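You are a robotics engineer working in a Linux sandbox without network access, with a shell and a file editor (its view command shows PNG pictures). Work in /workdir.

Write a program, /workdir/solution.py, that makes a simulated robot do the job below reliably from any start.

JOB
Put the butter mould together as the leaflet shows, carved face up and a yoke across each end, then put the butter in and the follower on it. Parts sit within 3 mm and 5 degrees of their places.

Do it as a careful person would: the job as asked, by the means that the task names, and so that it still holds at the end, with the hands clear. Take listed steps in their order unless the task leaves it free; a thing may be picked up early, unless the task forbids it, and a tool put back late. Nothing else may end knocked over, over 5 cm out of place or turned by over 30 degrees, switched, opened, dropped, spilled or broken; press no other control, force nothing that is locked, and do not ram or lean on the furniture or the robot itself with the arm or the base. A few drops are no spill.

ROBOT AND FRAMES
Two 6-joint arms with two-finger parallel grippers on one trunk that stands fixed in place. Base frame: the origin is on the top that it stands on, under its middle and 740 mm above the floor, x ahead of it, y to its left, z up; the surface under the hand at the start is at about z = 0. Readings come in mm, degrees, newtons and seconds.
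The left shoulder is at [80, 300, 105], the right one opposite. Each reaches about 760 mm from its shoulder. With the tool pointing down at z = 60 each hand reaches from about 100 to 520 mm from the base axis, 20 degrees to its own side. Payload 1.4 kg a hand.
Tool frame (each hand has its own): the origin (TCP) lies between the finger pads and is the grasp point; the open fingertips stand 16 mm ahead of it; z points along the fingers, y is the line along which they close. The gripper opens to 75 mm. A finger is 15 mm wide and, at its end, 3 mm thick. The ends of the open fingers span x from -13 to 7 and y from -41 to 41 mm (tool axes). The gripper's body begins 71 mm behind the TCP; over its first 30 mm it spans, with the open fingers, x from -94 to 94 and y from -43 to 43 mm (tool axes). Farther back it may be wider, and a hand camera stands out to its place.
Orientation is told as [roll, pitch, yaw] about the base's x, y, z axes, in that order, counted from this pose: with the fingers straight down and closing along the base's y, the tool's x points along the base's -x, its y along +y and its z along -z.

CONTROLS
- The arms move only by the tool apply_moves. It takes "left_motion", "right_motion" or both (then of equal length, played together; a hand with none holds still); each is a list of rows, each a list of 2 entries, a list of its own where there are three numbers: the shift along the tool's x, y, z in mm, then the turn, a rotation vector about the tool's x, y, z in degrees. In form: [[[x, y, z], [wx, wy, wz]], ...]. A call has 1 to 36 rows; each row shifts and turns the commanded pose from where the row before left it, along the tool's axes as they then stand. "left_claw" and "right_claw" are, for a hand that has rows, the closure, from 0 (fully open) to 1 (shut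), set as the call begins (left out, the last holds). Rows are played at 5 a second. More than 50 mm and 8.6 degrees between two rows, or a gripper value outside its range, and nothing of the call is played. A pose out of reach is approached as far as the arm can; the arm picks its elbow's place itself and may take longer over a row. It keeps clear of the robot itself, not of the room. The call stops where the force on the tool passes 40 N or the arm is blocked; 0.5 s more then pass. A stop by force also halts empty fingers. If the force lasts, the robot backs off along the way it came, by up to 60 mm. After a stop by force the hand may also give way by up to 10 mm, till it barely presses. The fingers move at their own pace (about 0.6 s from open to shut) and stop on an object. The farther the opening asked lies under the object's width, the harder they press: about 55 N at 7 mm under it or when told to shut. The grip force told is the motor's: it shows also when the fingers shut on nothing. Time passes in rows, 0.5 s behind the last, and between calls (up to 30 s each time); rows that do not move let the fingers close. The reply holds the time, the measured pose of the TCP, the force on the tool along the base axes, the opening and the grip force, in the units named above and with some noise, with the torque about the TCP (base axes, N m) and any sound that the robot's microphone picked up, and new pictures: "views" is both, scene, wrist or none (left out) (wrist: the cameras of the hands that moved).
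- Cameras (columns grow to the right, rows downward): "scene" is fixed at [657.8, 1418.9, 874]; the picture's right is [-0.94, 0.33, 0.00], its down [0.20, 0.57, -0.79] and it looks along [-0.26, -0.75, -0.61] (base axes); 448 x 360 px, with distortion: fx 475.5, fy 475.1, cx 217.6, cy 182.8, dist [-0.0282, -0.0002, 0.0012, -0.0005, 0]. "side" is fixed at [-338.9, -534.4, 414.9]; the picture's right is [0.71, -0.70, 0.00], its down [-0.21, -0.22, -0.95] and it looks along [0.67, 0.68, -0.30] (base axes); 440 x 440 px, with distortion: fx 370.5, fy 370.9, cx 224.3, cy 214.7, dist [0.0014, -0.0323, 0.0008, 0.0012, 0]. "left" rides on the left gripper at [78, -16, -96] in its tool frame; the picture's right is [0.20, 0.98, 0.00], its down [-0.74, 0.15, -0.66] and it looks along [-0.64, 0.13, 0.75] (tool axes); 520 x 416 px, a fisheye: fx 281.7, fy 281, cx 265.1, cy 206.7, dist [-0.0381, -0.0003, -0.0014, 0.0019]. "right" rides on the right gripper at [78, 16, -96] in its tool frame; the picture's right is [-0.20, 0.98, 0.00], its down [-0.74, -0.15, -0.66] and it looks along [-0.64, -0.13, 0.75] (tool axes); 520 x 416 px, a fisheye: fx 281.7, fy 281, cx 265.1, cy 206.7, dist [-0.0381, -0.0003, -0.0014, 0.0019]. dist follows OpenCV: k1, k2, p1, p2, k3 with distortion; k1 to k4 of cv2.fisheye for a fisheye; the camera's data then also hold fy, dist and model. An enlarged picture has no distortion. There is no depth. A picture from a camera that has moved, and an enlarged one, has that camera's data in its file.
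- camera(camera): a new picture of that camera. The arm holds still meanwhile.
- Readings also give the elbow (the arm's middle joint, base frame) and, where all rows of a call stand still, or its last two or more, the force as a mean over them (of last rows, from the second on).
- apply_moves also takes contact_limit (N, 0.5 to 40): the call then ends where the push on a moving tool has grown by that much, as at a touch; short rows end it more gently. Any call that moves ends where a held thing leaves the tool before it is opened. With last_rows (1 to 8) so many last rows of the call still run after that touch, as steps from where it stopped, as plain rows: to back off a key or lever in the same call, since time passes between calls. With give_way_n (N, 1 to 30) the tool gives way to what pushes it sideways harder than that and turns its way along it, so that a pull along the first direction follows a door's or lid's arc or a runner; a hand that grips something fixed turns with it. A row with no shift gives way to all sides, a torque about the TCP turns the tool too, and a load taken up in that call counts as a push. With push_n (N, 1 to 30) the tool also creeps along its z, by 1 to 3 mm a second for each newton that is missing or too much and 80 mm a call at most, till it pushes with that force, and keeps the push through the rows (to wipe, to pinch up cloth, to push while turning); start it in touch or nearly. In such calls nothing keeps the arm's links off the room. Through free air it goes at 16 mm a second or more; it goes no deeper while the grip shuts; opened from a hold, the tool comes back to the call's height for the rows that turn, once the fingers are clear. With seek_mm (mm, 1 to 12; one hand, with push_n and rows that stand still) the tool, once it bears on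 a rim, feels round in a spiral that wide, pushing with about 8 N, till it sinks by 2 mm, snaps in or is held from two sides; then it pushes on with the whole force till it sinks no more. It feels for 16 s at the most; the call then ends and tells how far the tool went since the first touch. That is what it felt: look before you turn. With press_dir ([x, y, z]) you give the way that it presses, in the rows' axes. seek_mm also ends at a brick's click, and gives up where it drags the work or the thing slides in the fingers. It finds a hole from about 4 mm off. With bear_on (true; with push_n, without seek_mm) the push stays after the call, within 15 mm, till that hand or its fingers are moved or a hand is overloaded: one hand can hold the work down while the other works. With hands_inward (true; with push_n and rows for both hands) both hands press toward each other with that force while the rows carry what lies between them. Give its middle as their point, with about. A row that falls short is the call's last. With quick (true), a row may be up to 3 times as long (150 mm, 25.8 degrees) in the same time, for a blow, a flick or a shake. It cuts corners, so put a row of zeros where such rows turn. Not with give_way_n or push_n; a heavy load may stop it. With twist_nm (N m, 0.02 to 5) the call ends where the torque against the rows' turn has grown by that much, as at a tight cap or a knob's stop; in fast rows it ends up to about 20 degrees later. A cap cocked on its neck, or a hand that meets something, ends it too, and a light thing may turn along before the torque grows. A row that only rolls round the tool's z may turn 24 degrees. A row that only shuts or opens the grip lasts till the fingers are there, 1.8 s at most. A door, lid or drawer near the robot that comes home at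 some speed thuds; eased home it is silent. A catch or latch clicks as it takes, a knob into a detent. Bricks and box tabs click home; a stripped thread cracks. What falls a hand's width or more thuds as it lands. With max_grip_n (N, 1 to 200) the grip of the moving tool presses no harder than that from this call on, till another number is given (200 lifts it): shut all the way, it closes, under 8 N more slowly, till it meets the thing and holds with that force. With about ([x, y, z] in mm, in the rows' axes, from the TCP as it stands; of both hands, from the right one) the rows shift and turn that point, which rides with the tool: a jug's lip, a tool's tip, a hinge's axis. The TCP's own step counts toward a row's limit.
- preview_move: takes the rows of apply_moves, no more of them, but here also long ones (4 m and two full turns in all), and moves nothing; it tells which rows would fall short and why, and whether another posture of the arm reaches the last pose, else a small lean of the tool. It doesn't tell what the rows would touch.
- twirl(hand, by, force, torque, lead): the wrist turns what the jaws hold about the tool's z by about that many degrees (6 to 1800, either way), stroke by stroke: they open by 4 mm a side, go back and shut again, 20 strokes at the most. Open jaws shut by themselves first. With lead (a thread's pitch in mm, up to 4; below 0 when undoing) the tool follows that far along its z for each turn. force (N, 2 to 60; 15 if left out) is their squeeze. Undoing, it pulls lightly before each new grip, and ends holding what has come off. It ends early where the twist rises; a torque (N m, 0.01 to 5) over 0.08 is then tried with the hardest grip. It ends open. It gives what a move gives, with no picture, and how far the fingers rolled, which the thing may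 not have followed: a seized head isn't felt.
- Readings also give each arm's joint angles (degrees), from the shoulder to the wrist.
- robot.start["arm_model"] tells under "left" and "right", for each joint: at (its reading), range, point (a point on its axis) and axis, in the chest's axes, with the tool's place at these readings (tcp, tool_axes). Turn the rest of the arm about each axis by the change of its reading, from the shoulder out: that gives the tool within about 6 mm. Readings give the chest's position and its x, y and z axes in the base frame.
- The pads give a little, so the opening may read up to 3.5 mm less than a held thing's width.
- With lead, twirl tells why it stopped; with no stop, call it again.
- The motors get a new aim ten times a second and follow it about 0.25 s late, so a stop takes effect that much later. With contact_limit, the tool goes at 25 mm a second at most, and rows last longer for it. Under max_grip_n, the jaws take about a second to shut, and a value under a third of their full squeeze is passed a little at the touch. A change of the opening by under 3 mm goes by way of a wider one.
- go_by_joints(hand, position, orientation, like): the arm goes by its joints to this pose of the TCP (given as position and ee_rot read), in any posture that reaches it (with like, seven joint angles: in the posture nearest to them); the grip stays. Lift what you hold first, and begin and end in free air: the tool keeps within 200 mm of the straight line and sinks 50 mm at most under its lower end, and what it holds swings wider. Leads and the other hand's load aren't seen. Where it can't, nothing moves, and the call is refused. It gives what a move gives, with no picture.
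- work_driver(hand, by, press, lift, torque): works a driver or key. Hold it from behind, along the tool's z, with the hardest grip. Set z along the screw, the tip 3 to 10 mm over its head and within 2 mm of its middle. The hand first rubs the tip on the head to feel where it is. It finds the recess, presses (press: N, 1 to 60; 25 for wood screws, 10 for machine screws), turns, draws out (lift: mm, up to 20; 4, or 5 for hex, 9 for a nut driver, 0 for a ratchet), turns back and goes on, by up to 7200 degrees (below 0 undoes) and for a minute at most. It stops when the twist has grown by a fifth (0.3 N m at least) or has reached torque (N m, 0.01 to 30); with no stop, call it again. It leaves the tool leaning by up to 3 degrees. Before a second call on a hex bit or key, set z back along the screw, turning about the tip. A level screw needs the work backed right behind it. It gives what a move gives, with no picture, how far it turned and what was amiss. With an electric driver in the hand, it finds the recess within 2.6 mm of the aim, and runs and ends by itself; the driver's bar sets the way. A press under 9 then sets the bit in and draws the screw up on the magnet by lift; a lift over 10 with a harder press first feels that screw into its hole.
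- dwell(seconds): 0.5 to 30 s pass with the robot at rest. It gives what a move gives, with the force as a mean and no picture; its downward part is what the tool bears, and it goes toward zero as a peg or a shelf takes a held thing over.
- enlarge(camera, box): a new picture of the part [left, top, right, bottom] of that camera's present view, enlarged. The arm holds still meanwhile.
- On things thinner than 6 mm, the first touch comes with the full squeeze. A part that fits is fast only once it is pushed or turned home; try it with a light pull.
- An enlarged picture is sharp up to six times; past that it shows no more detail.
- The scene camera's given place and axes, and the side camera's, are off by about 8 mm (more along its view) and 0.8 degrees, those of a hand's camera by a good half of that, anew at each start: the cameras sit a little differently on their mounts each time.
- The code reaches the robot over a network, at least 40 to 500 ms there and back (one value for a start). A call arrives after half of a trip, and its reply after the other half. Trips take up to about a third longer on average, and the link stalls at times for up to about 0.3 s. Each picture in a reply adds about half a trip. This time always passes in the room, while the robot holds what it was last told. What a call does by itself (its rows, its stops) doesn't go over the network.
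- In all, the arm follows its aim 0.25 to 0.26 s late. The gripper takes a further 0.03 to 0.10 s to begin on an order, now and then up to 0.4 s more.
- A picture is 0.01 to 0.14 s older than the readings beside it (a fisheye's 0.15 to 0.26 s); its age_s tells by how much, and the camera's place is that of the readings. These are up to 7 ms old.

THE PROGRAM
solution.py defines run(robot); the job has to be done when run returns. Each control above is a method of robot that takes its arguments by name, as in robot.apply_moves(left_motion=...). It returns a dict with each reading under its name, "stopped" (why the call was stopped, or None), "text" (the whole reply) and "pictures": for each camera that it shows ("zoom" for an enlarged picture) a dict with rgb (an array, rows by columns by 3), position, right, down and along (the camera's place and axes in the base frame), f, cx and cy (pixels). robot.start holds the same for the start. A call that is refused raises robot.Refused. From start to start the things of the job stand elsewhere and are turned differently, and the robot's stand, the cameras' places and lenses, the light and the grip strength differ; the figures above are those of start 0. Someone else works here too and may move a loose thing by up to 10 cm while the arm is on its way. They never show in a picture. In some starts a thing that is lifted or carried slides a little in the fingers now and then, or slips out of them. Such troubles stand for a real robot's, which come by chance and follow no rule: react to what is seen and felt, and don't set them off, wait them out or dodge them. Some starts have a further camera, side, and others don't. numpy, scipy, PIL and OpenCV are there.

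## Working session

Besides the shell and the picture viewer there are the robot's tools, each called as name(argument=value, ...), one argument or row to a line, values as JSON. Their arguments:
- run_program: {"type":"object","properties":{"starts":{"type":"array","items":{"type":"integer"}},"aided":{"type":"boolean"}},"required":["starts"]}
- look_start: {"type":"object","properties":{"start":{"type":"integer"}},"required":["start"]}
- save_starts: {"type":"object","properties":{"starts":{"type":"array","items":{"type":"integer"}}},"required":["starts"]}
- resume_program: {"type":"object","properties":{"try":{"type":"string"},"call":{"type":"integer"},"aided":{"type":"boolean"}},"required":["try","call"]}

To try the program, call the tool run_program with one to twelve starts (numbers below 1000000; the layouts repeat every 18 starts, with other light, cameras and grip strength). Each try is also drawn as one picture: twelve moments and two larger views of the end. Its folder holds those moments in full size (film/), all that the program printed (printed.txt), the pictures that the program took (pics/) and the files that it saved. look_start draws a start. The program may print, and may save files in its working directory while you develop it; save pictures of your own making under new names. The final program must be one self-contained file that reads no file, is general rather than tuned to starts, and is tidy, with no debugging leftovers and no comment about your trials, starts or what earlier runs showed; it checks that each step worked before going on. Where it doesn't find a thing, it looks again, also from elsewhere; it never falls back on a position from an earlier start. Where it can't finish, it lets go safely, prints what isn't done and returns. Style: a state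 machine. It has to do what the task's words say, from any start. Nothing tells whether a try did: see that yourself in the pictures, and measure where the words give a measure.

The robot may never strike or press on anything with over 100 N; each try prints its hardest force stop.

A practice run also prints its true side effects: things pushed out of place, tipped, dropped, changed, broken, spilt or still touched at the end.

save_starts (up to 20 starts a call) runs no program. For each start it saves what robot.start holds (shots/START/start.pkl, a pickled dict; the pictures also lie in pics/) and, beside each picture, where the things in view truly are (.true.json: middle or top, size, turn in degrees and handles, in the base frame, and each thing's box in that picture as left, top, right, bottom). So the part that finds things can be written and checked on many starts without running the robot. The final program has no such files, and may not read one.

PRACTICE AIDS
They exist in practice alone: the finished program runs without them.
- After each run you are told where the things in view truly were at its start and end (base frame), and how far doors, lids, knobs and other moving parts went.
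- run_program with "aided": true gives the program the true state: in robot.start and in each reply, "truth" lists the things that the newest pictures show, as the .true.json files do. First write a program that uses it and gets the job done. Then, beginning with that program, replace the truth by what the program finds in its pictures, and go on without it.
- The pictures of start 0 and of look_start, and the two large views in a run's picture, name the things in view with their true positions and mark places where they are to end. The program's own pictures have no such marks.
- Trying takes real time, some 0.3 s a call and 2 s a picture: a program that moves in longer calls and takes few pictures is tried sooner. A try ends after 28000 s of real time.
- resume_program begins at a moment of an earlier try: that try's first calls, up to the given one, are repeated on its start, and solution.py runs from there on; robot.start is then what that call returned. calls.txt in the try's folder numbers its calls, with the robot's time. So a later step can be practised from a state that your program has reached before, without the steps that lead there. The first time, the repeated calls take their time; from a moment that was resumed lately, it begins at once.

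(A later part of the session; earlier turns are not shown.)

```bash
cd /workdir; cat src/j_job.py
```

```text
# ---------------------------------------------------------------- setting a part into its seat

BITE = 3.5      # how far below the rim the leading corner is led, so that the part bears lightly on the rim


class Fitting:
    """Brings a held part into its seat. A corner goes in first and feels for the walls, and then the part is righted."""

    def __init__(self, scene, plan, attempt=0):
        self.scene, self.plan, self.arm, self.leads = scene, plan, plan.arm, plan.part.kind.leads
        outward = np.sign(plan.goal[:2, 3] @ plan.goal[:2, :2])
        corners = itertools.product(*([way * lead.outward] if lead.outward else [1, -1] for way, lead in zip(outward, self.leads)))
        rated = sorted(((self.arm.solve(self.waiting(corner))[1], corner) for corner in corners), reverse=True)
        self.corner = rated[attempt % max(sum(room > 2 for room, _ in rated), 1)][1]
        self.trim, self.target = np.zeros(3), None

    def seat(self):
        return self.scene.base.pose() @ self.plan.goal

    def aim(self, height, shifts=(0, 0), tilts=(0, 0), corner=None):
        """The tool's pose with the leading corner so high above its seat and so far beyond its walls."""
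        corner = corner or self.corner
        part = self.seat() @ pose((*np.multiply(corner, shifts), height))
        for axis, way, lead, tilt in zip((X, Y), corner, self.leads, tilts):
            edge = pose(way * lead.half * axis + lead.level * Z)
            part = part @ edge @ turn(np.cross(Z, axis), way * tilt) @ inverse(edge)
        return part @ inverse(self.plan.part.local)

    def waiting(self, corner=None):
        along, across = self.leads
        return self.aim(along.rim + HOVER, (-along.back, -across.back), (along.tilt, across.tilt), corner)

    def height(self):
        return (inverse(self.seat()) @ self.plan.part.pose())[2, 3]

    def lead(self, wanted, pace, rounds=1):
        """Moves on from the last target. Where the soft joints leave the part behind, the target is set farther."""
        middle = apply(self.plan.part.local, self.leads[1].level * Z)
        for _ in range(rounds):
            start, self.target = self.target, pose(self.trim) @ wanted
            self.arm.glide([self.target], pace, start)
            behind = (apply(wanted, middle) - apply(self.arm.tool.pose(), middle)) * (1, 1, 0)
            if np.linalg.norm(behind) < 0.9:
                return
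            self.trim = np.clip(self.trim + 0.8 * behind, -6, 6)

    def lower(self, height):
        """Goes straight down, and gives up where the part is held up."""
        for level in np.linspace(self.height(), height, 2 + int(abs(self.height() - height) / 10))[1:]:
            self.trim /= 2
            self.lead(self.aim(level), 3)
            if self.height() > max(level + 3.5, 2.2):
                raise Setback(f"the {self.plan.part.kind.name} did not go in")

    def run(self):
        (along, across), drop = self.leads, self.plan.part.kind.drop
        first, second = along.rim - BITE, across.rim - BITE
        tilted, rolled = (along.tilt, across.tilt), (0, across.tilt)
        push = along.push / 2 if first == second else 0
        self.lead(self.aim(first, (-along.back, -across.back), tilted), 3)
        self.lead(self.aim(first, (along.push, -across.back), tilted), 1.5, 3)
        self.lead(self.aim(first, (along.push, -across.back), rolled), 1.5)
        self.lead(self.aim(second, (push, -across.back), rolled), 3)
        self.lead(self.aim(second, (push, across.push), rolled), 1.5, 4)
        self.lead(self.aim(second, (push, across.push)), 2.5, 3)
        self.lead(self.aim(second - 2, (push, across.push / 2)), 2.5)
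        self.lower(drop or -2.5)
        if drop:
            self.lead(self.aim(drop), 1.5, 4)


# ---------------------------------------------------------------- the job

PATIENCE = 14   # setbacks in a row after which the job is given up


State = Enum("State", "SEARCH CHOOSE CALIBRATE APPROACH GRIP OFFER RECEIVE CARRY INSERT SET_DOWN RELEASE INSPECT RECOVER FINISH DONE")


class Job:
    """Each state is a method that does one step, checks it and names the next state."""

    def __init__(self, robot):
        self.robot, self.scene = robot, Scene(robot)
        self.planner = Planner(self.scene)
        self.lookout = Lookout(self.scene, self.planner)
        self.arm, self.plan, self.onward = self.scene.arms[0], None, None
        self.looks = 0          # in the present search
        self.attempts = 0       # with the present grip
        self.setbacks = 0       # since a part last went into its place
        for arm in self.scene.arms:
            self.scene.study(arm)

    def run(self):
        state = State.SEARCH
        for _ in range(900):
            try:
                state = getattr(self, state.name.lower())()
            except (Setback, self.robot.Refused) as trouble:
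                print(f"{state.name.lower()}: {trouble}")
                self.setbacks += 1
                state = State.DONE if state is State.FINISH else State.RECOVER if self.setbacks < PATIENCE + 4 else State.FINISH
            if state is State.DONE:
                return
        self.finish()

    # ------------------------------------------------------------ helpers

    def go(self, arm, joints, **options):
        way = self.planner.way(arm, joints, arm.load(), theirs=self.scene.other(arm).joints)
        if way is None:
            raise Setback(f"there is no clear way for the {arm.hand} arm")
        arm.travel(way, **options)

    def park(self, arm):
        if np.abs(arm.joints - arm.rest).max() > 5:
            self.go(arm, arm.rest)

    def use(self, arm):
        self.arm = arm
        self.park(self.scene.other(arm))

    def look_around(self, arms, *focus):
        view = self.lookout.next_view(arms, self.arm)
        if view is None:
            return []
        self.use(view[0])
        self.arm.travel(view[1], opening=None if self.arm.held else NARROW, look=True)
        return self.scene.study(self.arm, *focus)

    def waiting_parts(self):
        """The parts of the kind that the leaflet has next."""
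        for kind in LEAFLET_ORDER:
            parts = [thing for thing in self.scene.things if thing.kind is kind and thing.seat is None]
            if parts:
                return parts
        return []

    def missing(self, thing, fallen_at=None):
        """Starts a search for a thing that is not where it was, or for the holder that has gone with it."""
        if fallen_at is None and isinstance(thing.parent, Thing):
            thing, fallen_at = (thing.parent, None) if thing.parent.lost else (thing, thing.pose()[:3, 3])
        self.scene.lose(thing, fallen_at)
        self.lookout.suspect(thing.pose()[:3, 3])
        self.looks = 0
        return State.SEARCH

    def check_hold(self):
        """Looks how the part sits in the hand, and gives all that was seen."""
        arm, part = self.arm, self.arm.held
        seen = self.scene.study(arm)
        if not arm.clasps(self.plan.width) or part not in seen:
            self.scene.belief.loosen(part, SLID)
            raise Setback(f"the {part.kind.name} is not in the hand as it should be")
        return seen

    def sits(self, part):
        """Whether the part is in a seat. If so, it is booked there."""
        for seat, goal in self.planner.seats_for(part.kind):
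            error = inverse(self.scene.base.pose() @ goal) @ part.pose()
            if np.linalg.norm(apply(error, part.shape.middle) - part.shape.middle) < 3 and np.linalg.norm(to_twist(error)[3:]) < 5 * DEG:
                self.scene.belief.place(part, self.scene.base, goal, FLAT_ON_TOP)
                part.seat, part.fallen, self.setbacks = seat, False, 0
                return True
        return False

    # ------------------------------------------------------------ states

    def search(self):
        scene = self.scene
        lost = [thing for thing in scene.things if thing.lost]
        needed = [thing for thing in lost if not thing.kind.rack or scene.riders(thing)]
        if not lost or self.looks >= (24 if needed else 3):
            return State.CARRY if self.plan and self.plan.arm.held else State.CHOOSE
        vanished = [part for thing in needed if thing.local is not None for part in [thing, *scene.riders(thing)] if part.kind.seats]
        if self.looks == 9 and vanished and not scene.base.lost and not scene.strays():
            return self.missing(vanished[0], vanished[0].pose()[:3, 3])
        self.looks += 1
        self.look_around([self.arm] if self.arm.held and self.looks < 6 else scene.arms)
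        for part in scene.strays():
            if len(scene.snapshots) >= 3 and not scene.find_fallen(part) and len(scene.snapshots) > 9:
                self.looks = 24
        return State.SEARCH

    def choose(self):
        self.plan, self.attempts, parts = None, 0, self.waiting_parts()
        if not parts or self.setbacks >= PATIENCE:
            return State.FINISH
        for stray in self.scene.strays():
            self.setbacks += PATIENCE // 3
            return self.missing(stray)
        name, parts = parts[0].kind.name, [part for part in parts if self.scene.known(part)]
        if not parts or self.scene.base.lost:
            self.looks, self.setbacks = 0, self.setbacks + PATIENCE // 3
            self.lookout.begin()
            raise Setback(f"the {'base' if parts else name} has not been found")
        fallen = [part for part in parts if part.fallen]
        if any(map(self.sits, fallen)):
            return State.CHOOSE
        self.plan = fallen and self.planner.choose(fallen) or self.planner.choose(parts)
        if self.plan is None:
            self.lookout.suspect(parts[0].pose()[:3, 3])
            self.look_around(self.scene.arms)
            raise Setback(f"there is no way to take the {name} to its place")
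        return State.CALIBRATE

    def calibrate(self):
        """An arm whose camera has seen little is not known well enough to grip. It takes a look at the base first."""
        self.lookout.suspect(self.scene.base.pose()[:3, 3])
        for arm in [self.scene.other(self.plan.arm)] * self.plan.righting + [self.plan.arm]:
            for _ in range(3):
                if arm.landmarks < 2:
                    self.look_around([arm])
        return State.APPROACH

    def approach(self):
        plan, scene = self.plan, self.scene
        arm, part, before = plan.arm, plan.part, plan.part.pose()
        self.use(arm)
        above = self.planner.aloft(arm, arm.solve(before @ plan.grip)[0], hand_points(WIDEST))
        self.go(arm, above, opening=plan.opening, look=True)
        scene.study(arm)
        for thing in (part, scene.base):
            if not scene.known(thing):
                return self.missing(thing)
        if np.linalg.norm(part.pose()[:3, 3] - before[:3, 3]) > 20:
            return State.CHOOSE
        if not plan.righting:
            self.plan = self.planner.best(part, part.pose(), [(plan.seat, plan.goal)], [arm])
        return State.GRIP if self.plan else State.CHOOSE

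    def grip(self):
        """Comes down along the faces that the pads are to take, with a last look on the way."""
        arm, plan, scene = self.arm, self.plan, self.scene
        part, before = plan.part, plan.part.pose()
        across = (before @ plan.grip)[:3, 1]
        up = unit(Z - across[2] * across)
        lift = (apply(before, part.shape.corners) @ up).max() + 8 - (apply(before @ plan.grip, finger_points(plan.width)) @ up).min()
        arm.travel([arm.solve(pose(lift * up) @ before @ plan.grip)[0]], 25, opening=plan.opening, look=True)
        if part.parent:
            scene.belief.loosen(part, spread([2, 0, 0], [1, 0, 0]))
        if part not in scene.study(arm, part):
            return self.missing(part)
        if np.linalg.norm(part.pose()[:3, 3] - before[:3, 3]) > 10:
            return State.CHOOSE
        taking = part.pose() @ plan.grip
        if part.fallen or plan.opening < plan.width + 14:
            arm.settle(pose((lift - 3) * up) @ taking)
        arm.glide([pose((lift - 3) * up) @ taking, taking], 7)
        arm.grip(0, part.kind.squeeze)
        if not arm.clasps(plan.width):
            raise Setback(f"the fingers did not close on the {part.kind.name}")
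        if part.parent:
            scene.belief.loosen(part.parent, NUDGED)
        scene.attach(part, arm.tool, GRIPPED)
        arm.held = part
        arm.glide([raised(arm.tool.pose(), 24)], 7)
        return State.CARRY

    def offer(self):
        """Holds the part out to the other hand."""
        giver, part = self.arm, self.plan.part
        giver.travel([self.planner.aloft(giver, giver.joints, giver.load())], look=True)
        self.check_hold()
        self.onward = self.planner.handover(giver, self.plan.width)
        if self.onward is None:
            return State.SET_DOWN
        self.go(giver, giver.solve(self.onward.goal @ inverse(part.local))[0], pace=30)
        self.scene.belief.loosen(giver.linkage, np.diag(JOINT_DOUBT ** 2) / 4)
        giver.landmarks = 0
        return State.RECEIVE

    def receive(self):
        """The other hand takes the part, and only then the first lets go."""
        giver, plan, scene = self.arm, self.onward, self.scene
        taker, part = plan.arm, plan.part
        self.go(taker, taker.solve(backed(part.pose() @ plan.grip, 70))[0], opening=plan.opening, look=True)
        scene.study(taker, part)
        taker.glide([backed(part.pose() @ plan.grip, 42)], look=True)
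        if part not in scene.study(taker, part):
            raise Setback(f"the {taker.hand} hand does not see the {part.kind.name} where it is held out")
        taker.settle(backed(part.pose() @ plan.grip, 36))
        taker.glide([part.pose() @ plan.grip], 5)
        taker.grip(0, part.kind.squeeze)
        if not taker.clasps(plan.width):
            raise Setback(f"the {taker.hand} hand did not close on the {part.kind.name}")
        scene.attach(part, taker.tool, GRIPPED + SLID / 9)
        giver.held, taker.held, width = None, part, self.plan.width
        plan.seat, plan.goal = self.planner.seats_for(part.kind)[0]
        self.arm, self.plan, self.onward, self.attempts = taker, plan, None, 0
        giver.grip(min(width + 14, WIDEST))
        giver.glide([backed(giver.tool.pose(), 35)], 6)
        return State.CARRY

    def carry(self):
        arm, part, scene = self.plan.arm, self.plan.part, self.scene
        self.use(arm)
        if self.attempts > 4 or self.setbacks >= PATIENCE or scene.base.lost:
            return State.SET_DOWN
        if self.plan.seat is None:
            return State.OFFER if self.plan.righting else State.SET_DOWN
        plan = (self.planner.best(part, None, [(self.plan.seat, self.plan.goal)], [arm])
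                or self.planner.best(part, None, self.planner.seats_for(part.kind), [arm]))
        if plan is None:
            return State.SET_DOWN
        self.plan, before = plan, Fitting(scene, plan, self.attempts).waiting()
        self.go(arm, self.planner.aloft(arm, arm.solve(before)[0], arm.load()), look=True)
        if scene.base not in self.check_hold():
            return self.missing(scene.base)
        if np.linalg.norm(Fitting(scene, plan, self.attempts).waiting()[:3, 3] - before[:3, 3]) > 30:
            return State.CARRY
        return State.INSERT

    def insert(self):
        arm, scene = self.arm, self.scene
        fitting = Fitting(scene, self.plan, self.attempts)
        arm.travel([arm.solve(raised(fitting.waiting(), 4))[0]], 25, look=True)
        if scene.base not in self.check_hold():
            raise Setback("the base is not where it was")
        arm.settle(fitting.waiting())
        try:
            fitting.run()
        finally:
            scene.belief.loosen(scene.base, NUDGED)
            scene.belief.loosen(self.plan.part, SLID / 25)
        return State.RELEASE

    def set_down(self):
        arm, plan, part = self.arm, self.plan, self.plan.part
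        if plan.seat is not None or plan.goal is None or self.attempts:
            self.planner.failures.append(plan)
            way_out = self.planner.to_table(arm, not plan.righting)
            if way_out is None:
                raise Setback(f"there is no free spot for the {part.kind.name}")
            plan.seat, plan.goal = None, way_out.goal
        self.go(arm, arm.solve(raised(plan.goal, 20) @ inverse(part.local))[0], look=True)
        self.scene.study(arm)
        arm.glide([raised(plan.goal, -2) @ inverse(part.local)], 4)
        return State.RELEASE

    def release(self):
        arm, plan, part, scene = self.arm, self.plan, self.plan.part, self.scene
        tips = apply(arm.tool.pose(), finger_points(arm.opening))[:, 2].min()
        top = apply(part.pose(), part.shape.corners)[:, 2].max()
        arm.glide([arm.tool.pose()])
        arm.held, part.fallen = None, plan.righting
        if plan.seat is None:
            scene.attach(part, None, spread([2, 2, 1], [0.5, 0.5, 2]))
        else:
            scene.belief.place(part, scene.base, plan.goal, spread(1, 1))
        arm.grip(plan.width + (5 if part.kind is YOKE else 14))
        arm.glide([raised(arm.tool.pose(), top - tips + 8)], 7)
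        return State.CHOOSE if plan.seat is None else State.INSPECT

    def inspect(self):
        """Looks whether the part sits, and again from elsewhere if it does not seem to."""
        arm, part, scene = self.arm, self.plan.part, self.scene
        arm.travel([self.planner.aloft(arm, arm.solve(raised(arm.tool.pose(), 15))[0], arm.load())], opening=WIDEST, look=True)
        seen = scene.study(arm, part)
        self.lookout.suspect(part.pose()[:3, 3])
        for _ in range(2):
            if part in seen and self.sits(part):
                return State.SEARCH
            scene.belief.place(part, scene.base, self.plan.goal, spread(1.5, 1.5))
            seen = self.look_around(scene.arms, part)
        if part in seen and self.sits(part):
            return State.SEARCH
        self.setbacks += 1
        print(f"inspect: the {part.kind.name} does not sit in its place")
        if part not in seen:
            return self.missing(part, part.pose()[:3, 3])
        scene.attach(part, None, spread(1.5, 1.5))
        part.fallen = True
        return State.SEARCH

    def recover(self):
        """Gets the hands clear after a setback, and goes on with what is still held."""
        arm, other, plan = self.arm, self.scene.other(self.arm), self.plan
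        self.attempts += 1
        if self.onward:
            self.planner.failures.append(self.onward)
            self.onward = None
        if np.linalg.norm(other.tool.pose()[:3, 3] - arm.tool.pose()[:3, 3]) < 110:
            other.grip(min(other.opening + 14, WIDEST))
            other.glide([backed(other.tool.pose(), 35)], 6)
        if arm.held and arm.clasps(plan.width):
            low = apply(arm.held.pose(), arm.held.shape.corners)[:, 2].min()
            if plan.seat is not None and np.linalg.norm((self.scene.base.pose() @ plan.goal - arm.held.pose())[:2, 3]) < 25:
                arm.glide([raised(arm.tool.pose(), max(plan.goal[2, 3] + arm.held.kind.leads[0].rim + HOVER - low, 0))], 7)
            return State.CARRY
        part, place, arm.held = arm.held, arm.moment_ago(), None
        if part:
            self.missing(part, place)
        elif plan:
            self.planner.failures.append(plan)
        self.plan = None
        arm.grip(min(arm.opening + 20, WIDEST))
        arm.travel([self.planner.aloft(arm, arm.joints, arm.load())], 15)
        return State.SEARCH

    def finish(self):
        left = [thing.kind.name for thing in self.scene.things if thing.kind.seats and thing.seat is None]
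        print("Not in place: " + ", ".join(left) if left else "The mould is together, with the butter and the follower in it.")
        for arm in self.scene.arms:
            self.park(arm)
        return State.DONE


def run(robot):
    Job(robot).run()
```

```bash
cd /workdir; cat src/a_geometry.py src/b_things.py
```

```text
import itertools
import re
from dataclasses import dataclass, replace
from enum import Enum

import cv2
import numpy as np
from scipy.ndimage import maximum_filter1d
from scipy.spatial import ConvexHull
from scipy.spatial.distance import cdist
from scipy.spatial.transform import Rotation

X, Y, Z = np.eye(3)
DEG = np.pi / 180
HANDS = ("left", "right")


# ---------------------------------------------------------------- rigid motions
# A pose is a 4 x 4 matrix in mm; a twist is (shift, rotation vector) in the pose's own axes.

def unit(vectors):
    return vectors / (np.linalg.norm(vectors, axis=-1, keepdims=True) + 1e-12)


def rot(vector):
    return Rotation.from_rotvec(vector).as_matrix()


def pose(position=(0, 0, 0), rotation=None):
    out = np.eye(4)
    out[:3, 3] = position
    if rotation is not None:
        out[:3, :3] = rotation
    return out


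def turn(axis, degrees):
    return pose(rotation=rot(axis * degrees * DEG))


def flat(x, y, z, yaw):
    return pose((x, y, z), rot(Z * yaw * DEG))


def inverse(T):
    return pose(-T[:3, :3].T @ T[:3, 3], T[:3, :3].T)


def apply(T, points):
    return np.asarray(points, float) @ T[:3, :3].T + T[:3, 3]


def from_twist(twist):
    return pose(twist[:3], rot(twist[3:]))


def to_twist(T):
    return np.r_[T[:3, 3], Rotation.from_matrix(T[:3, :3]).as_rotvec()]


def adjoint(T):
    """Carries a twist from the axes of T into the axes in which T is given."""
    R = T[:3, :3]
    return np.block([[R, np.cross(T[:3, 3], R.T).T], [np.zeros((3, 3)), R]])


def raised(T, height):
    return pose((0, 0, height)) @ T


def yaw_of(T):
    return np.arctan2(T[1, 0], T[0, 0]) / DEG


def tilt_of(T):
    return np.arccos(np.clip(T[2, 2], -1, 1)) / DEG


def spread(shift, angle):
    """Covariance of a twist from its deviations in mm and degrees (one or three of each)."""
    return np.diag(np.r_[np.ones(3) * shift, np.ones(3) * angle * DEG] ** 2)


# ---------------------------------------------------------------- solid models

def box(xs, ys, zs):
    return np.array(list(itertools.product(xs, ys, zs)), float)


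def drum(*rings):
    """A turned piece from (radius, z) pairs."""
    angles = np.arange(12) * np.pi / 6
    return np.array([(radius * np.cos(a), radius * np.sin(a), z) for a in angles for radius, z in rings])


def line(start, end):
    """A mark: point, tangent and outward direction along a level line."""
    step = np.subtract(end, start)
    return [(point, unit(step), Z) for point in np.linspace(start, end, int(np.linalg.norm(step) / 2))]


def circle(radius, z):
    spokes = rot(np.outer(np.linspace(0, 2 * np.pi, int(6 * radius), endpoint=False), Z)) @ X
    return [(radius * spoke + z * Z, np.cross(Z, spoke), Z) for spoke in spokes]


def mirrored(piece, axis):
    return [piece, piece * (1 - 2 * axis)]


class Shape:
    """A union of convex pieces, given by their planes, with points along its creases."""

    def __init__(self, planes, corners, creases):
        most = max(map(len, planes))
        self.planes = np.array([np.vstack([p, np.tile(p[0], (most - len(p), 1))]) for p in planes])
        self.corners, self.creases = corners, creases
        self.points, self.tangents, self.normals = creases[:, 0], creases[:, 1], creases[:, 2]
        self.low, self.high = corners.min(0), corners.max(0)
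        self.middle = (self.low + self.high) / 2
        self.radius = np.linalg.norm(corners, axis=1).max()

    @classmethod
    def of(cls, *pieces, rounded=(), marks=()):
        """From the corners of each piece. Rounded pieces show no creases; marks on the top count as such."""
        everything = [*pieces, *rounded]
        planes = [np.unique(ConvexHull(piece).equations.round(5) + 0.0, axis=0) for piece in everything]
        solid = cls(planes, np.vstack(everything), np.zeros((0, 3, 3)))
        creases = {tuple(np.floor(crease[0] / 1.2)): crease
                   for piece, faces in zip(pieces, planes) for crease in solid._creases_of(piece, faces)}
        return cls(planes, solid.corners, np.array([*creases.values(), *marks]).reshape(-1, 3, 3))

    @classmethod
    def joined(cls, solids):
        """From (shape, pose) pairs."""
        planes = [faces @ inverse(T) for shape, T in solids for faces in shape.planes]
        creases = [shape.creases @ T[:3, :3].T + np.outer(X, T[:3, 3]) for shape, T in solids]
        return cls(planes, np.vstack([apply(T, shape.corners) for shape, T in solids]), np.vstack(creases))

    def _creases_of(self, piece, planes):
        """Point, tangent and outward direction along those edges of a piece that show on the union."""
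        around = (np.arange(24) + 0.5) * np.pi / 12
        on_face = np.abs(piece @ planes[:, :3].T + planes[:, 3]) < 0.01
        for i, j in itertools.combinations(range(len(piece)), 2):
            faces = planes[on_face[i] & on_face[j], :3]
            length = np.linalg.norm(piece[j] - piece[i])
            if len(faces) != 2 or length < 2:
                continue
            along = (piece[j] - piece[i]) / length
            count = int(length / 1.5)
            points = piece[i] + np.outer((np.arange(count) + 0.5) / count * length, along)
            ring = np.outer(np.cos(around), faces[0]) + np.outer(np.sin(around), np.cross(along, faces[0]))
            inside = (self.distance((points[:, None] + 0.2 * ring).reshape(-1, 3)) < 0).reshape(count, -1)
            for point, filled in zip(points, inside):
                if abs(filled.mean() - 0.5) > 0.07 and 0 < filled.mean() < 0.9:
                    yield np.array([point, along, unit(ring[~filled].mean(0))])

    def distance(self, points):
        """How far the points lie outside (at least); negative inside."""
        pieces, faces, _ = self.planes.shape
        planes = self.planes.reshape(-1, 4)
        return (points @ planes[:, :3].T + planes[:, 3]).reshape(-1, pieces, faces).max(2).min(1)

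    def hit(self, origin, rays):
        """The distance along each ray to the shape; inf where it misses."""
        pieces, faces, _ = self.planes.shape
        normals = self.planes[:, :, :3].reshape(-1, 3)
        gap = -(normals @ origin + self.planes[:, :, 3].ravel())
        slope = rays @ normals.T + 1e-12
        reach = (gap / slope).reshape(-1, pieces, faces)
        entering = (slope < 0).reshape(reach.shape)
        near = np.where(entering, reach, 0).max(2)
        far = np.where(entering, np.inf, reach).min(2)
        return np.where(near < far, near, np.inf).min(1)


def first_hits(solids, rays):
    """For unit rays from the origin: the distance to the nearest of the (shape, pose) solids, and its index."""
    depth, index = np.full(len(rays), np.inf), np.full(len(rays), -1)
    for i, (shape, T) in enumerate(solids):
        centre = T[:3, 3]
        ahead = np.maximum(rays @ centre, 0)
        close = np.flatnonzero(centre @ centre - ahead ** 2 < shape.radius ** 2)
        if len(close):
            found = shape.hit(-T[:3, :3].T @ centre, rays[close] @ T[:3, :3])
            nearer = found < depth[close]
            depth[close[nearer]], index[close[nearer]] = found[nearer], i
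    return depth, index


def gap_to(solids, points):
    gap = 50.0
    for shape, T in solids:
        local = (points - T[:3, 3]) @ T[:3, :3]
        local = local[np.all((local > shape.low - gap) & (local < shape.high + gap), axis=1)]
        if len(local):
            gap = min(gap, shape.distance(local).min())
    return gap


# ---------------------------------------------------------------- the things of the job
# A thing's origin lies under its middle, with x along its length and z up as it sits in the mould.

def base_shape():
    top = (10, 22)
    return Shape.of(box((-115, 115), (-65, 65), (0, 10)), box((-30.6, 30.6), (-12.6, 12.6), (10, 15)),
                    *mirrored(box((-115, 115), (37.5, 65), top), Y), *mirrored(box((90.7, 115), (-37.5, 37.5), top), X),
                    *mirrored(box((-90.7, 90.7), (12.6, 24.5), top), Y), *mirrored(box((30.6, 90.7), (-12.6, 12.6), top), X))


def print_block_shape():
    """The carving shows a border line and a dot."""
    border = [mark for side in (1, -1) for edge in (0.8, -0.8)
              for mark in line((-41, side * 20 + edge, 19), (41, side * 20 + edge, 19))
              + line((side * 45 + edge, -16, 19), (side * 45 + edge, 16, 19))]
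    return Shape.of(box((-49, 49), (-24.5, 24.5), (6, 19)), box((-30, 30), (-12.2, 12.2), (0, 6)), marks=border + circle(5.6, 19))


def side_board_shape():
    """Its dados are on the -y face, its notches in the top edge."""
    spans = [(49.6, 60.8, -1, 67), (60.8, 66.5, -6, 67), (66.5, 81.9, -6, 59.5), (81.9, 90, -6, 67)]
    ends = [piece for near, far, face, top in spans for piece in mirrored(box((near, far), (face, 6), (0, top)), X)]
    return Shape.of(box((-49.6, 49.6), (-6, 6), (0, 67)), *ends)


def end_board_shape():
    outline = [(20, 56)] + [(10 + 10 * np.cos(a * DEG), 62 + 10 * np.sin(a * DEG)) for a in (0, 30, 60, 90)]
    tab = np.array([(side * x, y, z) for x, z in outline for side in (1, -1) for y in (-5, 5)])
    return Shape.of(box((-29.5, 29.5), (-5, 5), (0, 56)), tab)


def holder_shape(length, width, slot, slot_width):
    xs = (-length / 2, length / 2)
    inner, outer = slot - slot_width / 2, slot + slot_width / 2
    return Shape.of(box(xs, (-width / 2, width / 2), (0, 8)), box(xs, (-inner, inner), (8, 22)),
                    *mirrored(box(xs, (outer, width / 2), (8, 22)), Y))


@dataclass
class Lead:
    """How a part finds its opening along one of its axes: tilted, with one edge first, which is then pushed to its wall."""

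    rim: float              # how high the part is above its seat when that edge reaches the opening
    half: float             # how far the edge lies from the middle
    tilt: float
    back: float             # how far the edge keeps from its wall on the way in
    push: float             # how far beyond the wall it is then led
    level: float = 0        # how high the edge lies on the part
    outward: int = 0        # 1 or -1 where it has to be the outer or the inner edge


@dataclass(eq=False)
class Kind:
    name: str
    shape: Shape
    hues: tuple             # the range of its colour, from yellow to red, against the table's
    rack: tuple = ()        # for a holder: the kind it holds, and where
    seats: tuple = ()       # its places on the base: for each, the poses in which it may sit there
    leads: tuple = ()       # along its length and across it
    drop: float = 0         # how far above its seat it has to be let go
    holds: tuple = ()       # (x, z) of the places where the pads may take it
    width: float = 0        # between the pads
    headings: tuple = (0, 180)      # of the hand that takes it
    squeeze: float = 200
    spare_holds: tuple = ()         # for when it lies anyhow: the axis across which the pads close, the width, and places
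    knob: float = 0         # the height of a dark knob on it
    reversible: bool = False        # it may sit either way up


def both_ways(x, y, z, yaw):
    return flat(x, y, z, yaw), flat(x, y, z, yaw + 180)


YELLOW, WOOD, RED, DARK = (-0.5, -0.11), (-0.17, 0.13), (0.13, 0.5), (0, 0.5)
BASE = Kind("base", base_shape(), (-0.13, 0.3))
PRINT = Kind("print block", print_block_shape(), RED, seats=(both_ways(0, 0, 16, 0),),
             leads=(Lead(6, 30, 3, 3, 2), Lead(6, 12.2, 6, 3, 2)), holds=((0, 16.5), (20, 16.5), (-20, 16.5)), width=49,
             spare_holds=((Y, 49, box((-38, -22, 22, 38), (0,), (9.8, 15))), (Z, 13, box((-41, 41), (-12, 0, 12), (12.5,)))))
SIDE = Kind("side board", side_board_shape(), WOOD, seats=((flat(0, 31, 12, 0),), (flat(0, -31, 12, 180),)),
            leads=(Lead(10, 90, 1.5, 3, 2), Lead(10, 6, 10, 3.5, 2.5, outward=-1)),
            holds=tuple((x, 52) for x in (0, 20, -20, 36, -36)), width=12,
            spare_holds=((Z, 67, box((-36, -20, 0, 20, 36), (-3.2, 0, 3.2), (33.5,))), (Y, 12, box((-72, -36, 0, 36, 72), (0,), (12, 48)))))
END = Kind("end board", end_board_shape(), WOOD, seats=(both_ways(55.1, 0, 22, 90), both_ways(-55.1, 0, 22, 90)),
           leads=(Lead(57, 29.5, 5, 2, 1), Lead(57, 5, 10, 2.5, 2)), holds=((0, 54), (0, 60), (0, 65)), width=10,
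           spare_holds=((X, 59, box((0,), (-4.2, 0, 4.2), (10, 25, 45))), (Z, 72, box((0,), (-4.2, 4.2), (36,))),
                        (Y, 10, box((-22, 0, 22), (0,), (8, 28, 48)))))
YOKE = Kind("yoke", Shape.of(box((-51, 51), (-7, 7), (15, 32)), *mirrored(box((38.5, 51), (-7, 7), (0, 15)), X)), DARK,
            seats=(both_ways(74.2, 0, 56.5, 90), both_ways(-74.2, 0, 56.5, 90)),
            leads=(Lead(22.5, 38.5, 4, -2.5, -1), Lead(7.5, 7, 9, 2.5, 2, level=15, outward=1)),
            holds=((0, 29), (24, 31), (-24, 31), (44, 31), (-44, 31)), width=14,
            spare_holds=((Z, 17, box((-24, 0, 24), (-2.2, 2.2), (23.5,))), (Z, 32, box((-44, 44), (-2.2, 2.2), (16,))),
                         (Y, 14, box((-44, -24, 0, 24, 44), (0,), (21,)))))
BUTTER = Kind("butter", Shape.of(box((-48, 48), (-23.5, 23.5), (0, 36))), YELLOW, seats=(both_ways(0, 0, 35, 0),),
              leads=(Lead(59, 48, 2, 1, 0.5), Lead(44, 23.5, 4, 1.5, 0.5)), drop=23.5, holds=((0, 32),), width=47, squeeze=14,
              spare_holds=((Z, 36, box((-34, 0, 34), (-10, 10), (18,))), (Y, 47, box((-34, 34), (0,), (18,)))), reversible=True)
FOLLOWER = Kind("follower", Shape.of(box((-49, 49), (-24.5, 24.5), (0, 12)),
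                                     rounded=[drum((12, 12), (9, 26)), drum((13, 26), (14, 30), (14, 39), (10, 42))]),
                WOOD, seats=(both_ways(0, 0, 71, 0),), leads=(Lead(23, 49, 3, 2.5, 1.2), Lead(8, 24.5, 4, 2.5, 1.5)),
                holds=((0, 32),), width=28, headings=tuple(range(0, 360, 15)), knob=34,
                spare_holds=((Y, 49, box((-38, -22, 0, 22, 38), (0,), (3, 9.2))), (Z, 12, box((-36, 36), (-14, 0, 14), (6,)))))
SIDE_HOLDER = Kind("side board holder", holder_shape(140, 104, 32, 13.4), WOOD,
                   rack=(SIDE, (flat(0, 32, 8, 0), flat(0, -32, 8, 180))))
END_HOLDER = Kind("end board holder", holder_shape(50, 100, 30, 11.4), WOOD,
                  rack=(END, (flat(0, 30, 8, 0), flat(0, -30, 8, 180))))
LEAFLET_ORDER = [PRINT, SIDE, SIDE, END, END, YOKE, YOKE, BUTTER, FOLLOWER]


# ---------------------------------------------------------------- the hand, in the tool's axes

TIP, PAD = 16, 9        # how far the fingertips and the middle of the pads stand ahead of the TCP
FINGER_SECTIONS = [(16, -6, 0, 2.65), (-10.7, -29.3, 1.3, 7.45), (-48, -62, 3.2, 22.9), (-71, -84, 4, 24)]  # z, back, inner, outer
FINGER_PIECES = [np.vstack([box((back, 7), (inner, outer), (z,)) for z, back, inner, outer in pair])
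                 for pair in zip(FINGER_SECTIONS, FINGER_SECTIONS[1:])]
FINGERS = {side: Shape.of(*[piece * (1, side, 1) for piece in FINGER_PIECES]) for side in (1, -1)}
PALM = Shape.of(box((-94, 9), (-62, 62), (-101, -68)), box((-80, -8), (-40, 40), (-240, -101)))
CAMERA_CASE = Shape.of(box((55, 100), (-38, 38), (-128, -82)))


def finger_solids(opening):
    return [(shape, pose((0, side * opening / 2, 0))) for side, shape in FINGERS.items()]


def hand_solids(opening, tool):
    return [(shape, tool @ T) for shape, T in finger_solids(opening)] + [(PALM, tool), (CAMERA_CASE, tool)]
```

```bash
cd /workdir; cat src/f_arm.py src/g_scene.py
```

```text
# ---------------------------------------------------------------- an arm

JOINT_DOUBT = np.array([0.5, 0.6, 0.9, 2.3, 2.3, 2.5])     # degrees between a joint and its reading
WOBBLE = spread(1.0, 0.22)      # what steady offsets leave unexplained of the tool's pose
FRICTION = np.array([0.17, 0.28, 0.3, 0.45, 0.5, 0.55])    # degrees by which a moving joint trails its command
WIDEST = 75


class Setback(Exception):
    """A step did not go as planned."""


def surface_points(shape, spacing):
    """Points over a shape's surface, about so far apart."""
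    lattice = box(*(np.linspace(a, b, int((b - a) / spacing) + 2) for a, b in zip(shape.low, shape.high)))
    depth = shape.distance(lattice)
    return np.vstack([lattice[(depth > -spacing / 2) & (depth < 0.01)], shape.points[::int(spacing / 3)], shape.corners])


FINGER_POINTS = surface_points(FINGERS[1], 7)
BODY_POINTS = np.vstack([surface_points(PALM, 18), surface_points(CAMERA_CASE, 18)])


def finger_points(opening):
    finger = FINGER_POINTS + (0, opening / 2, 0)
    return np.vstack([finger, finger * (1, -1, 1)])


def hand_points(opening):
    return np.vstack([finger_points(opening), BODY_POINTS])


def hub(joints):
    """The posture with the same swivel and roll in which the hand is high up and drawn in."""
    return joints * (1, 0, 0, 0, 0, 1) + (0, -8, 78, 72, 90, 0)


class Arm:
    """Moves one arm through joint readings, and keeps its frames in the belief up to date."""

    def __init__(self, robot, belief, hand):
        self.robot, self.belief, self.hand = robot, belief, hand
        self.kinematics = Kinematics(robot.start, hand)
        self.rest = hub(np.array([55 * np.sign(self.kinematics.foot[1]) * self.kinematics.signs[0], 0, 0, 0, 0, 0]))
        self.foot, self.linkage, self.tool, self.camera = Frame(), Linkage(self.kinematics), Frame(), Frame()
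        self.command = self.reading = tool_reading(robot.start, hand)
        self.held, self.calibrated = None, False
        self.trail = [self.command]     # the poses of the last call
        self.landmarks = 0      # how often its camera has measured a large thing
        self.shot = robot.start["pictures"][hand]
        self.lens = Lens(self.shot)
        axes = Rotation.from_matrix(np.column_stack([self.shot[way] for way in ("right", "down", "along")]))
        belief.place(self.foot, None, np.eye(4), spread(20, 0.5))
        belief.place(self.linkage, self.foot, self.reading, np.diag(JOINT_DOUBT ** 2))
        belief.place(self.tool, self.linkage, np.eye(4), WOBBLE)
        belief.place(self.camera, self.tool, inverse(self.reading) @ pose(self.shot["position"], axes.as_matrix()), spread(5, 0.45))
        self.note(robot.start)
        belief.fuse(self.linkage, belief.ground, Fit(self.reading, spread(1, 0), np.zeros(6), 1), spread([2, 2, 3], 0))

    @property
    def joints(self):
        return self.linkage.readings

    def note(self, reply):
        reading = tool_reading(reply, self.hand)
        moved = to_twist(inverse(self.reading) @ reading)
        keep = np.exp(-np.linalg.norm(moved * (1, 1, 1, 200, 200, 200)) / 250)
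        self.belief.loosen(self.tool, (1 - keep ** 2) * WOBBLE, keep)
        self.tool.local = from_twist(keep * to_twist(self.tool.local))
        self.reading, self.opening = reading, reply[self.hand + "_grip_width"]
        self.linkage.readings = self.kinematics.solve(reading)[0]
        self.linkage.nudge(0)
        self.shot = (reply.get("pictures") or {}).get(self.hand)

    def solve(self, T):
        """The joint readings at which the tool truly stands at T, and the room left to the limits."""
        return self.kinematics.solve(inverse(self.foot.local) @ T @ inverse(self.tool.local), self.linkage.offsets)

    def tool_at(self, joints):
        return self.foot.local @ self.kinematics.tool(joints + self.linkage.offsets) @ self.tool.local

    def steps(self, waypoints, pace):
        """Poses to command along straight lines between the joint waypoints, at most pace mm apart."""
        poses = []
        for a, b in zip(waypoints, waypoints[1:]):
            probes = [self.kinematics.tool(q) for q in np.linspace(a, b, 7)]
            moves = np.array([to_twist(inverse(A) @ B) for A, B in zip(probes, probes[1:])]) * 6
            shift, swing = np.linalg.norm(moves[:, :3], axis=1).max(), np.linalg.norm(moves[:, 3:], axis=1).max()
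            count = int(np.ceil(max(shift / pace, swing / DEG / min(pace / 4, 7.5), 1e-9)))
            poses += [self.kinematics.tool(q) for q in np.linspace(a, b, count + 1)[1:]]
        return poses

    @staticmethod
    def rows(poses):
        twists = [to_twist(inverse(A) @ B) for A, B in zip(poses, poses[1:])]
        return [[twist[:3].tolist(), (twist[3:] / DEG).tolist()] for twist in twists]

    def may_stand_at(self, T):
        """Asks the robot whether the hand would keep clear of its body all round this pose."""
        now, goal = self.kinematics.solve(self.command)[0], self.solve(T)[0]
        path = np.vstack([np.linspace(a, b, 7)[1:] for a, b in ((now, hub(now)), (hub(now), hub(goal)), (hub(goal), goal))])
        poses = [self.command, *map(self.kinematics.tool, path)]
        poses += [pose(3 * way) @ poses[-1] for way in (X, Y, -X, -Y)]
        reply = self.robot.preview_move(**{self.hand + "_motion": self.rows(poses)})
        return not re.search(rf"\b(?:{'|'.join(map(str, range(len(path), len(poses))))})\b", reply["text"].split("(")[0])

    def play(self, poses, opening=None, look=False, **options):
        """Commands the poses, one a row. Raises a Setback where the arm is stopped or falls short."""
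        if opening is not None:
            options[self.hand + "_claw"] = float(np.clip(1 - opening / WIDEST, 0, 1))
        poses = list(poses) or [self.command]
        poses += poses[-1:] * (2 if look else 0)
        for first in range(0, len(poses), 36):
            part = poses[first:first + 36]
            self.trail = [self.command] + part
            options[self.hand + "_motion"] = self.rows(self.trail)
            reply = self.robot.apply_moves(views="wrist" if look and first + 36 >= len(poses) else "none", **options)
            self.command = part[-1]
            self.note(reply)
            trouble = reply["stopped"] or next((key for key in reply if "out of reach" in key), None)
            if trouble:
                self.command = self.reading
                raise Setback(f"the {self.hand} arm was stopped: {trouble}")

    def travel(self, waypoints, pace=40, **options):
        """Goes through free air. A command that has come to lie far from the reading is set back onto it."""
        self.play(self.steps([self.kinematics.solve(self.command)[0], *waypoints], pace), **options)
        lead = to_twist(inverse(self.reading) @ self.command)
        if np.linalg.norm(lead[:3]) > 7 or np.linalg.norm(lead[3:]) > 3 * DEG:
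            self.command = self.reading

    def glide(self, targets, pace=8, start=None, **options):
        """Leads the tool along straight lines through the poses, each joint commanded ahead by its friction."""
        here = self.tool.pose() if start is None else start
        joints, poses = self.solve(here)[0], []
        lead = np.clip(self.kinematics.solve(self.command)[0] - joints, -FRICTION, FRICTION)
        for target in targets:
            twist = to_twist(inverse(here) @ target)
            count = 1 + int(max(np.linalg.norm(twist[:3]), 2 * np.linalg.norm(twist[3:]) / DEG) / pace)
            for share in np.linspace(0, 1, count + 1)[1:]:
                following, room = self.solve(here @ from_twist(share * twist))
                if room < -3:
                    raise Setback(f"the {self.hand} arm cannot reach that far")
                lead, joints = np.clip(lead + 3 * (following - joints), -FRICTION, FRICTION), following
                poses.append(self.kinematics.tool(np.clip(joints + lead, *(self.kinematics.limits + (0.3, -0.3)).T)))
            here = target
        self.play(poses, **options)

    def settle(self, T, **options):
        """Comes to rest at the pose by a dying tremor, which leaves no joint stuck short of its command."""
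        patterns = np.array(list(itertools.product((1, -1), repeat=6))) * FRICTION
        calmest = patterns[np.linalg.norm(patterns @ self.kinematics.jacobian(self.joints).T * (1, 1, 2, 90, 90, 90), axis=1).argmin()]
        tremor = np.outer(np.linspace(3.4, 0.7, 12) * (-1) ** np.arange(12), calmest)
        joints = np.clip(self.solve(T)[0] + np.pad(tremor, ((0, 2), (0, 0))), *(self.kinematics.limits + (0.3, -0.3)).T)
        self.play([*self.steps([self.kinematics.solve(self.command)[0], joints[0]], 15), *map(self.kinematics.tool, joints[1:])], **options)
        self.command = self.command @ from_twist(0.7 * to_twist(inverse(self.command) @ self.reading))

    def grip(self, opening, squeeze=200):
        self.play([self.command] * 3, opening, max_grip_n=squeeze)

    def clasps(self, width):
        return abs(self.opening - width + 1.5) < 3.5

    def moment_ago(self):
        """Where the hand was half a second before its last call ended."""
        places = np.array(self.trail)[:, :3, 3]
        return places[max(np.linalg.norm(places - self.reading[:3, 3], axis=1).argmin() - 3, 0)]

    def limbs(self, joints):
        """Points along the middle of its links."""
        links = self.kinematics.chain(joints)[1]
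        return np.linspace(links[1:4], links[2:5], 6).reshape(-1, 3)

    def load(self):
        """Points on the hand and on what it holds, in the tool's axes."""
        held = [apply(self.held.local, np.vstack([self.held.shape.corners, self.held.shape.points[::12]]))] if self.held else []
        return np.vstack([hand_points(self.opening), *held])

    def picture(self):
        """The picture from where the arm stands. The fingers in it tell where the camera sits."""
        if self.shot is None:
            self.note(self.robot.camera(camera=self.hand))
        if not self.calibrated and self.opening > 60:
            expected, covariance = self.belief.expect(self.tool, self.camera)
            roots = Shape.of(box((-94, 9), (-70, 70), (-101, -42)))
            picture = Picture(self.shot["rgb"], self.lens, self.lens.clear_view([(roots, expected)]))
            fit = picture.fit(Shape.joined(finger_solids(self.opening)), expected, covariance, dark=True)
            if fit and fit.quality > 0.6:
                self.belief.fuse(self.tool, self.camera, fit, spread(0.4, 0.5))
                self.calibrated = True
        return Picture(self.shot["rgb"], self.lens, self.clear_view(self.opening))

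    def clear_view(self, opening):
        return self.lens.clear_view(hand_solids(opening, inverse(self.camera.local))[:3])


# ---------------------------------------------------------------- the scene

FIT_NOISE = spread(0.25, 0.12)
FLAT_ON_TOP = spread([0.6, 0.6, 0.3], [0.3, 0.3, 0.5])      # a part in its holder or on its seat
NUDGED = spread([1.5, 1.5, 0], [0, 0, 0.8])                 # a thing on the table after it was touched
SHIFTED = spread([9, 9, 0], [0, 0, 6])                      # one that has been pushed
ASTRAY = spread(4, 4)                                       # a part that has missed its seat
SLID = spread([4, 0.5, 4], [1, 6, 1])                       # a part that has slid between the pads
GRIPPED = spread([0.5, 2, 0.5], [2, 0.5, 2])                # one on which they have just closed


class Thing(Frame):
    def __init__(self, kind):
        self.kind, self.shape = kind, kind.shape
        self.lost = True        # its place is not known, or it is no longer there
        self.fallen = False     # it may lie anyhow
        self.seat = None        # the number of the seat that it has been put on


class Scene:
    """Finds the things in the hands' pictures and keeps track of them."""

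    def __init__(self, robot):
        self.belief, self.table = Belief(), Tabletop()
        self.arms = [Arm(robot, self.belief, hand) for hand in HANDS]
        self.base = Thing(BASE)
        self.things = [self.base]
        for kind in (SIDE_HOLDER, END_HOLDER):
            holder = Thing(kind)
            self.things.append(holder)
            for place in kind.rack[1]:
                self.things.append(Thing(kind.rack[0]))
                self.things[-1].lost = False
                self.belief.place(self.things[-1], holder, place, FLAT_ON_TOP)
        self.things += [Thing(kind) for kind in (PRINT, FOLLOWER, BUTTER, YOKE, YOKE)]
        self.snapshots, self.eye = [], Frame()      # pictures since a part fell, and a frame for their cameras

    def other(self, arm):
        return self.arms[arm is self.arms[0]]

    def strays(self):
        """Fallen parts that have yet to be found. They may hide other things."""
        return [thing for thing in self.things if thing.lost and thing.fallen]

    def known(self, thing):
        return not any(getattr(link, "lost", False) for link in thing.lineage())

    def riders(self, thing):
        return [other for other in self.things if other.parent is thing and not other.lost]

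    def bulk(self, thing):
        """Its shape with all that stands in it."""
        return Shape.joined([(thing.shape, np.eye(4))] + [(rider.shape, rider.local) for rider in self.riders(thing)])

    def solids(self, viewer=np.eye(4), without=()):
        return [(thing.shape, inverse(viewer) @ thing.pose()) for thing in self.things if self.known(thing) and thing not in without]

    def track(self, picture, arm, thing):
        """Refines the pose of a thing with its riders. False if it is not there; None if it is out of view."""
        shape, group = self.bulk(thing), [thing, *self.riders(thing)]
        other = self.other(arm)
        others = self.solids(arm.camera.pose(), group) + hand_solids(other.opening, inverse(arm.camera.pose()) @ other.tool.pose())
        expected, covariance = self.belief.expect(thing, arm.camera)
        points = apply(expected, shape.points[::5])
        hidden = first_hits(others, unit(points))[0] < np.linalg.norm(points, axis=1) - 15
        in_view = np.mean(picture.shows(points) & ~hidden)
        doubt, distance = np.sqrt(np.trace(covariance[:3, :3])), np.linalg.norm(expected[:3, 3])
        if in_view < np.interp(doubt, (4, 12), (0.15, 0.6)) or distance > 300 + 2.5 * shape.radius:
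            return None
        leeway = SLID if thing is arm.held else ASTRAY if thing.parent or thing.fallen else SHIFTED
        covariance = 1.5 * covariance + spread(0.7, 0.3)
        fit = picture.fit(shape, expected, covariance, others)
        if fit is None:
            return None
        if fit.quality < 0.8:
            second = picture.fit(shape, expected, covariance + leeway + spread(2, 0), others)
            if second and second.quality > max(fit.quality + 0.08, 0.6):
                fit = second
        if fit.quality < (0.7 if self.strays() else 0.5) or picture.colour(shape, fit.pose, others)[0] < 0.6:
            return False if in_view > 0.5 and not self.strays() else None
        noise = FIT_NOISE * (3 if len(group) > 1 else 1)
        for frame, doubt in ((thing, leeway), (arm.linkage, np.diag(JOINT_DOUBT ** 2) / 4)):
            if self.belief.surprise(thing, arm.camera, fit, noise) > 3.5:
                self.belief.loosen(frame, doubt)
        self.belief.fuse(thing, arm.camera, fit, noise)
        arm.landmarks += thing.kind in (BASE, SIDE_HOLDER) and in_view > 0.3
        return True

    def detect(self, picture, arm, thing, overhead):
        """Looks for a lost thing anywhere on the table in this picture."""
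        shape, camera = self.bulk(thing), arm.camera.pose()
        lying = spread([8, 8, 5], [7, 7, 6]) if thing.kind is BUTTER else spread([8, 8, 0.3], [0.2, 0.2, 6])
        viewing = self.belief.expect(self.belief.ground, arm.camera)[1]
        others, fits = self.solids(camera), []
        for T in overhead.spot(shape)[:3]:
            warm, hue = picture.colour(shape, inverse(camera) @ T, others)
            if warm > 0.8 and thing.kind.hues[0] < hue < thing.kind.hues[1]:
                carry = adjoint(inverse(T))
                fit = picture.fit(shape, inverse(camera) @ T, lying + carry @ viewing @ carry.T, others)
                if fit and fit.quality > 0.62:
                    fits.append((fit, T))
        if fits:
            fit, T = max(fits, key=lambda entry: entry[0].quality)
            seen = camera @ fit.pose
            self.belief.place(thing, None, flat(*seen[:2, 3], 0, yaw_of(seen)), lying + spread([40, 40, 0], [0, 0, 10]))
            self.belief.fuse(thing, arm.camera, fit, 3 * FIT_NOISE)
            thing.lost = False
        return bool(fits)

    def find_fallen(self, part):
        """Looks for a fallen part in the last pictures together: the more there have been, the wider and more leniently."""
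        views, more = [Clues(*snapshot, self.solids()) for snapshot in self.snapshots[-5:]], len(self.snapshots) - 3
        place = part.local[:3, 3] * (1, 1, 0)
        back = self.table.limit[np.abs(Tabletop.YS - place[1]) < 120].min(initial=650) + 15
        found = locate(part.kind, views, place, 130 + 20 * more, back, max(0.76 - 0.03 * more, 0.62))
        if found:
            self.belief.place(part, None, found[0], spread(6, 6))
            for view, fit in zip(views, found[1]):
                if fit and fit.quality > 0.6:
                    self.belief.place(self.eye, None, view.camera, spread(1.5, 0.3))
                    self.belief.fuse(part, self.eye, fit, FIT_NOISE)
            self.belief.loosen(part, spread(1.5, 1))
            part.lost = False
        return bool(found)

    def lose(self, thing, fallen_at=None):
        """Notes that a thing is not where it was, and where it may have fallen."""
        if fallen_at is not None:
            self.belief.place(thing, None, pose(fallen_at), ASTRAY)
            thing.fallen, thing.seat = True, None
        thing.lost = True
        if thing.fallen:
            self.snapshots = []

    def attach(self, thing, parent, doubt):
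        """From now on the thing moves with this parent."""
        self.belief.place(thing, parent, inverse(parent.pose()) @ thing.pose() if parent else thing.pose(), doubt)

    def study(self, arm, *focus):
        """Tracks what stands on the table, what is held and what is in focus, and looks for what is lost. Gives what it saw."""
        picture = arm.picture()
        standing = [thing for thing in self.things if thing.parent is None and not thing.lost]
        struck = [rider for thing in standing for rider in self.riders(thing)] if self.strays() else []
        seen = []
        for thing in dict.fromkeys(filter(None, [*standing, *struck, arm.held, *focus])):
            found = self.known(thing) and self.track(picture, arm, thing)
            if found:
                seen.append(thing)
            elif found is False and thing in standing:
                self.lose(thing)
        self.snapshots += [(picture, arm.camera.pose())] * bool(self.strays())
        overhead = None
        for thing in self.things:
            if thing.lost and not thing.fallen:
                overhead = overhead or Overhead(picture, arm.camera.pose(), self.solids(arm.camera.pose()))
                if self.detect(picture, arm, thing, overhead):
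                    overhead = None
                    seen.append(thing)
        self.table.learn(picture, arm.camera.pose(), self.solids(arm.camera.pose()))
        return seen
```

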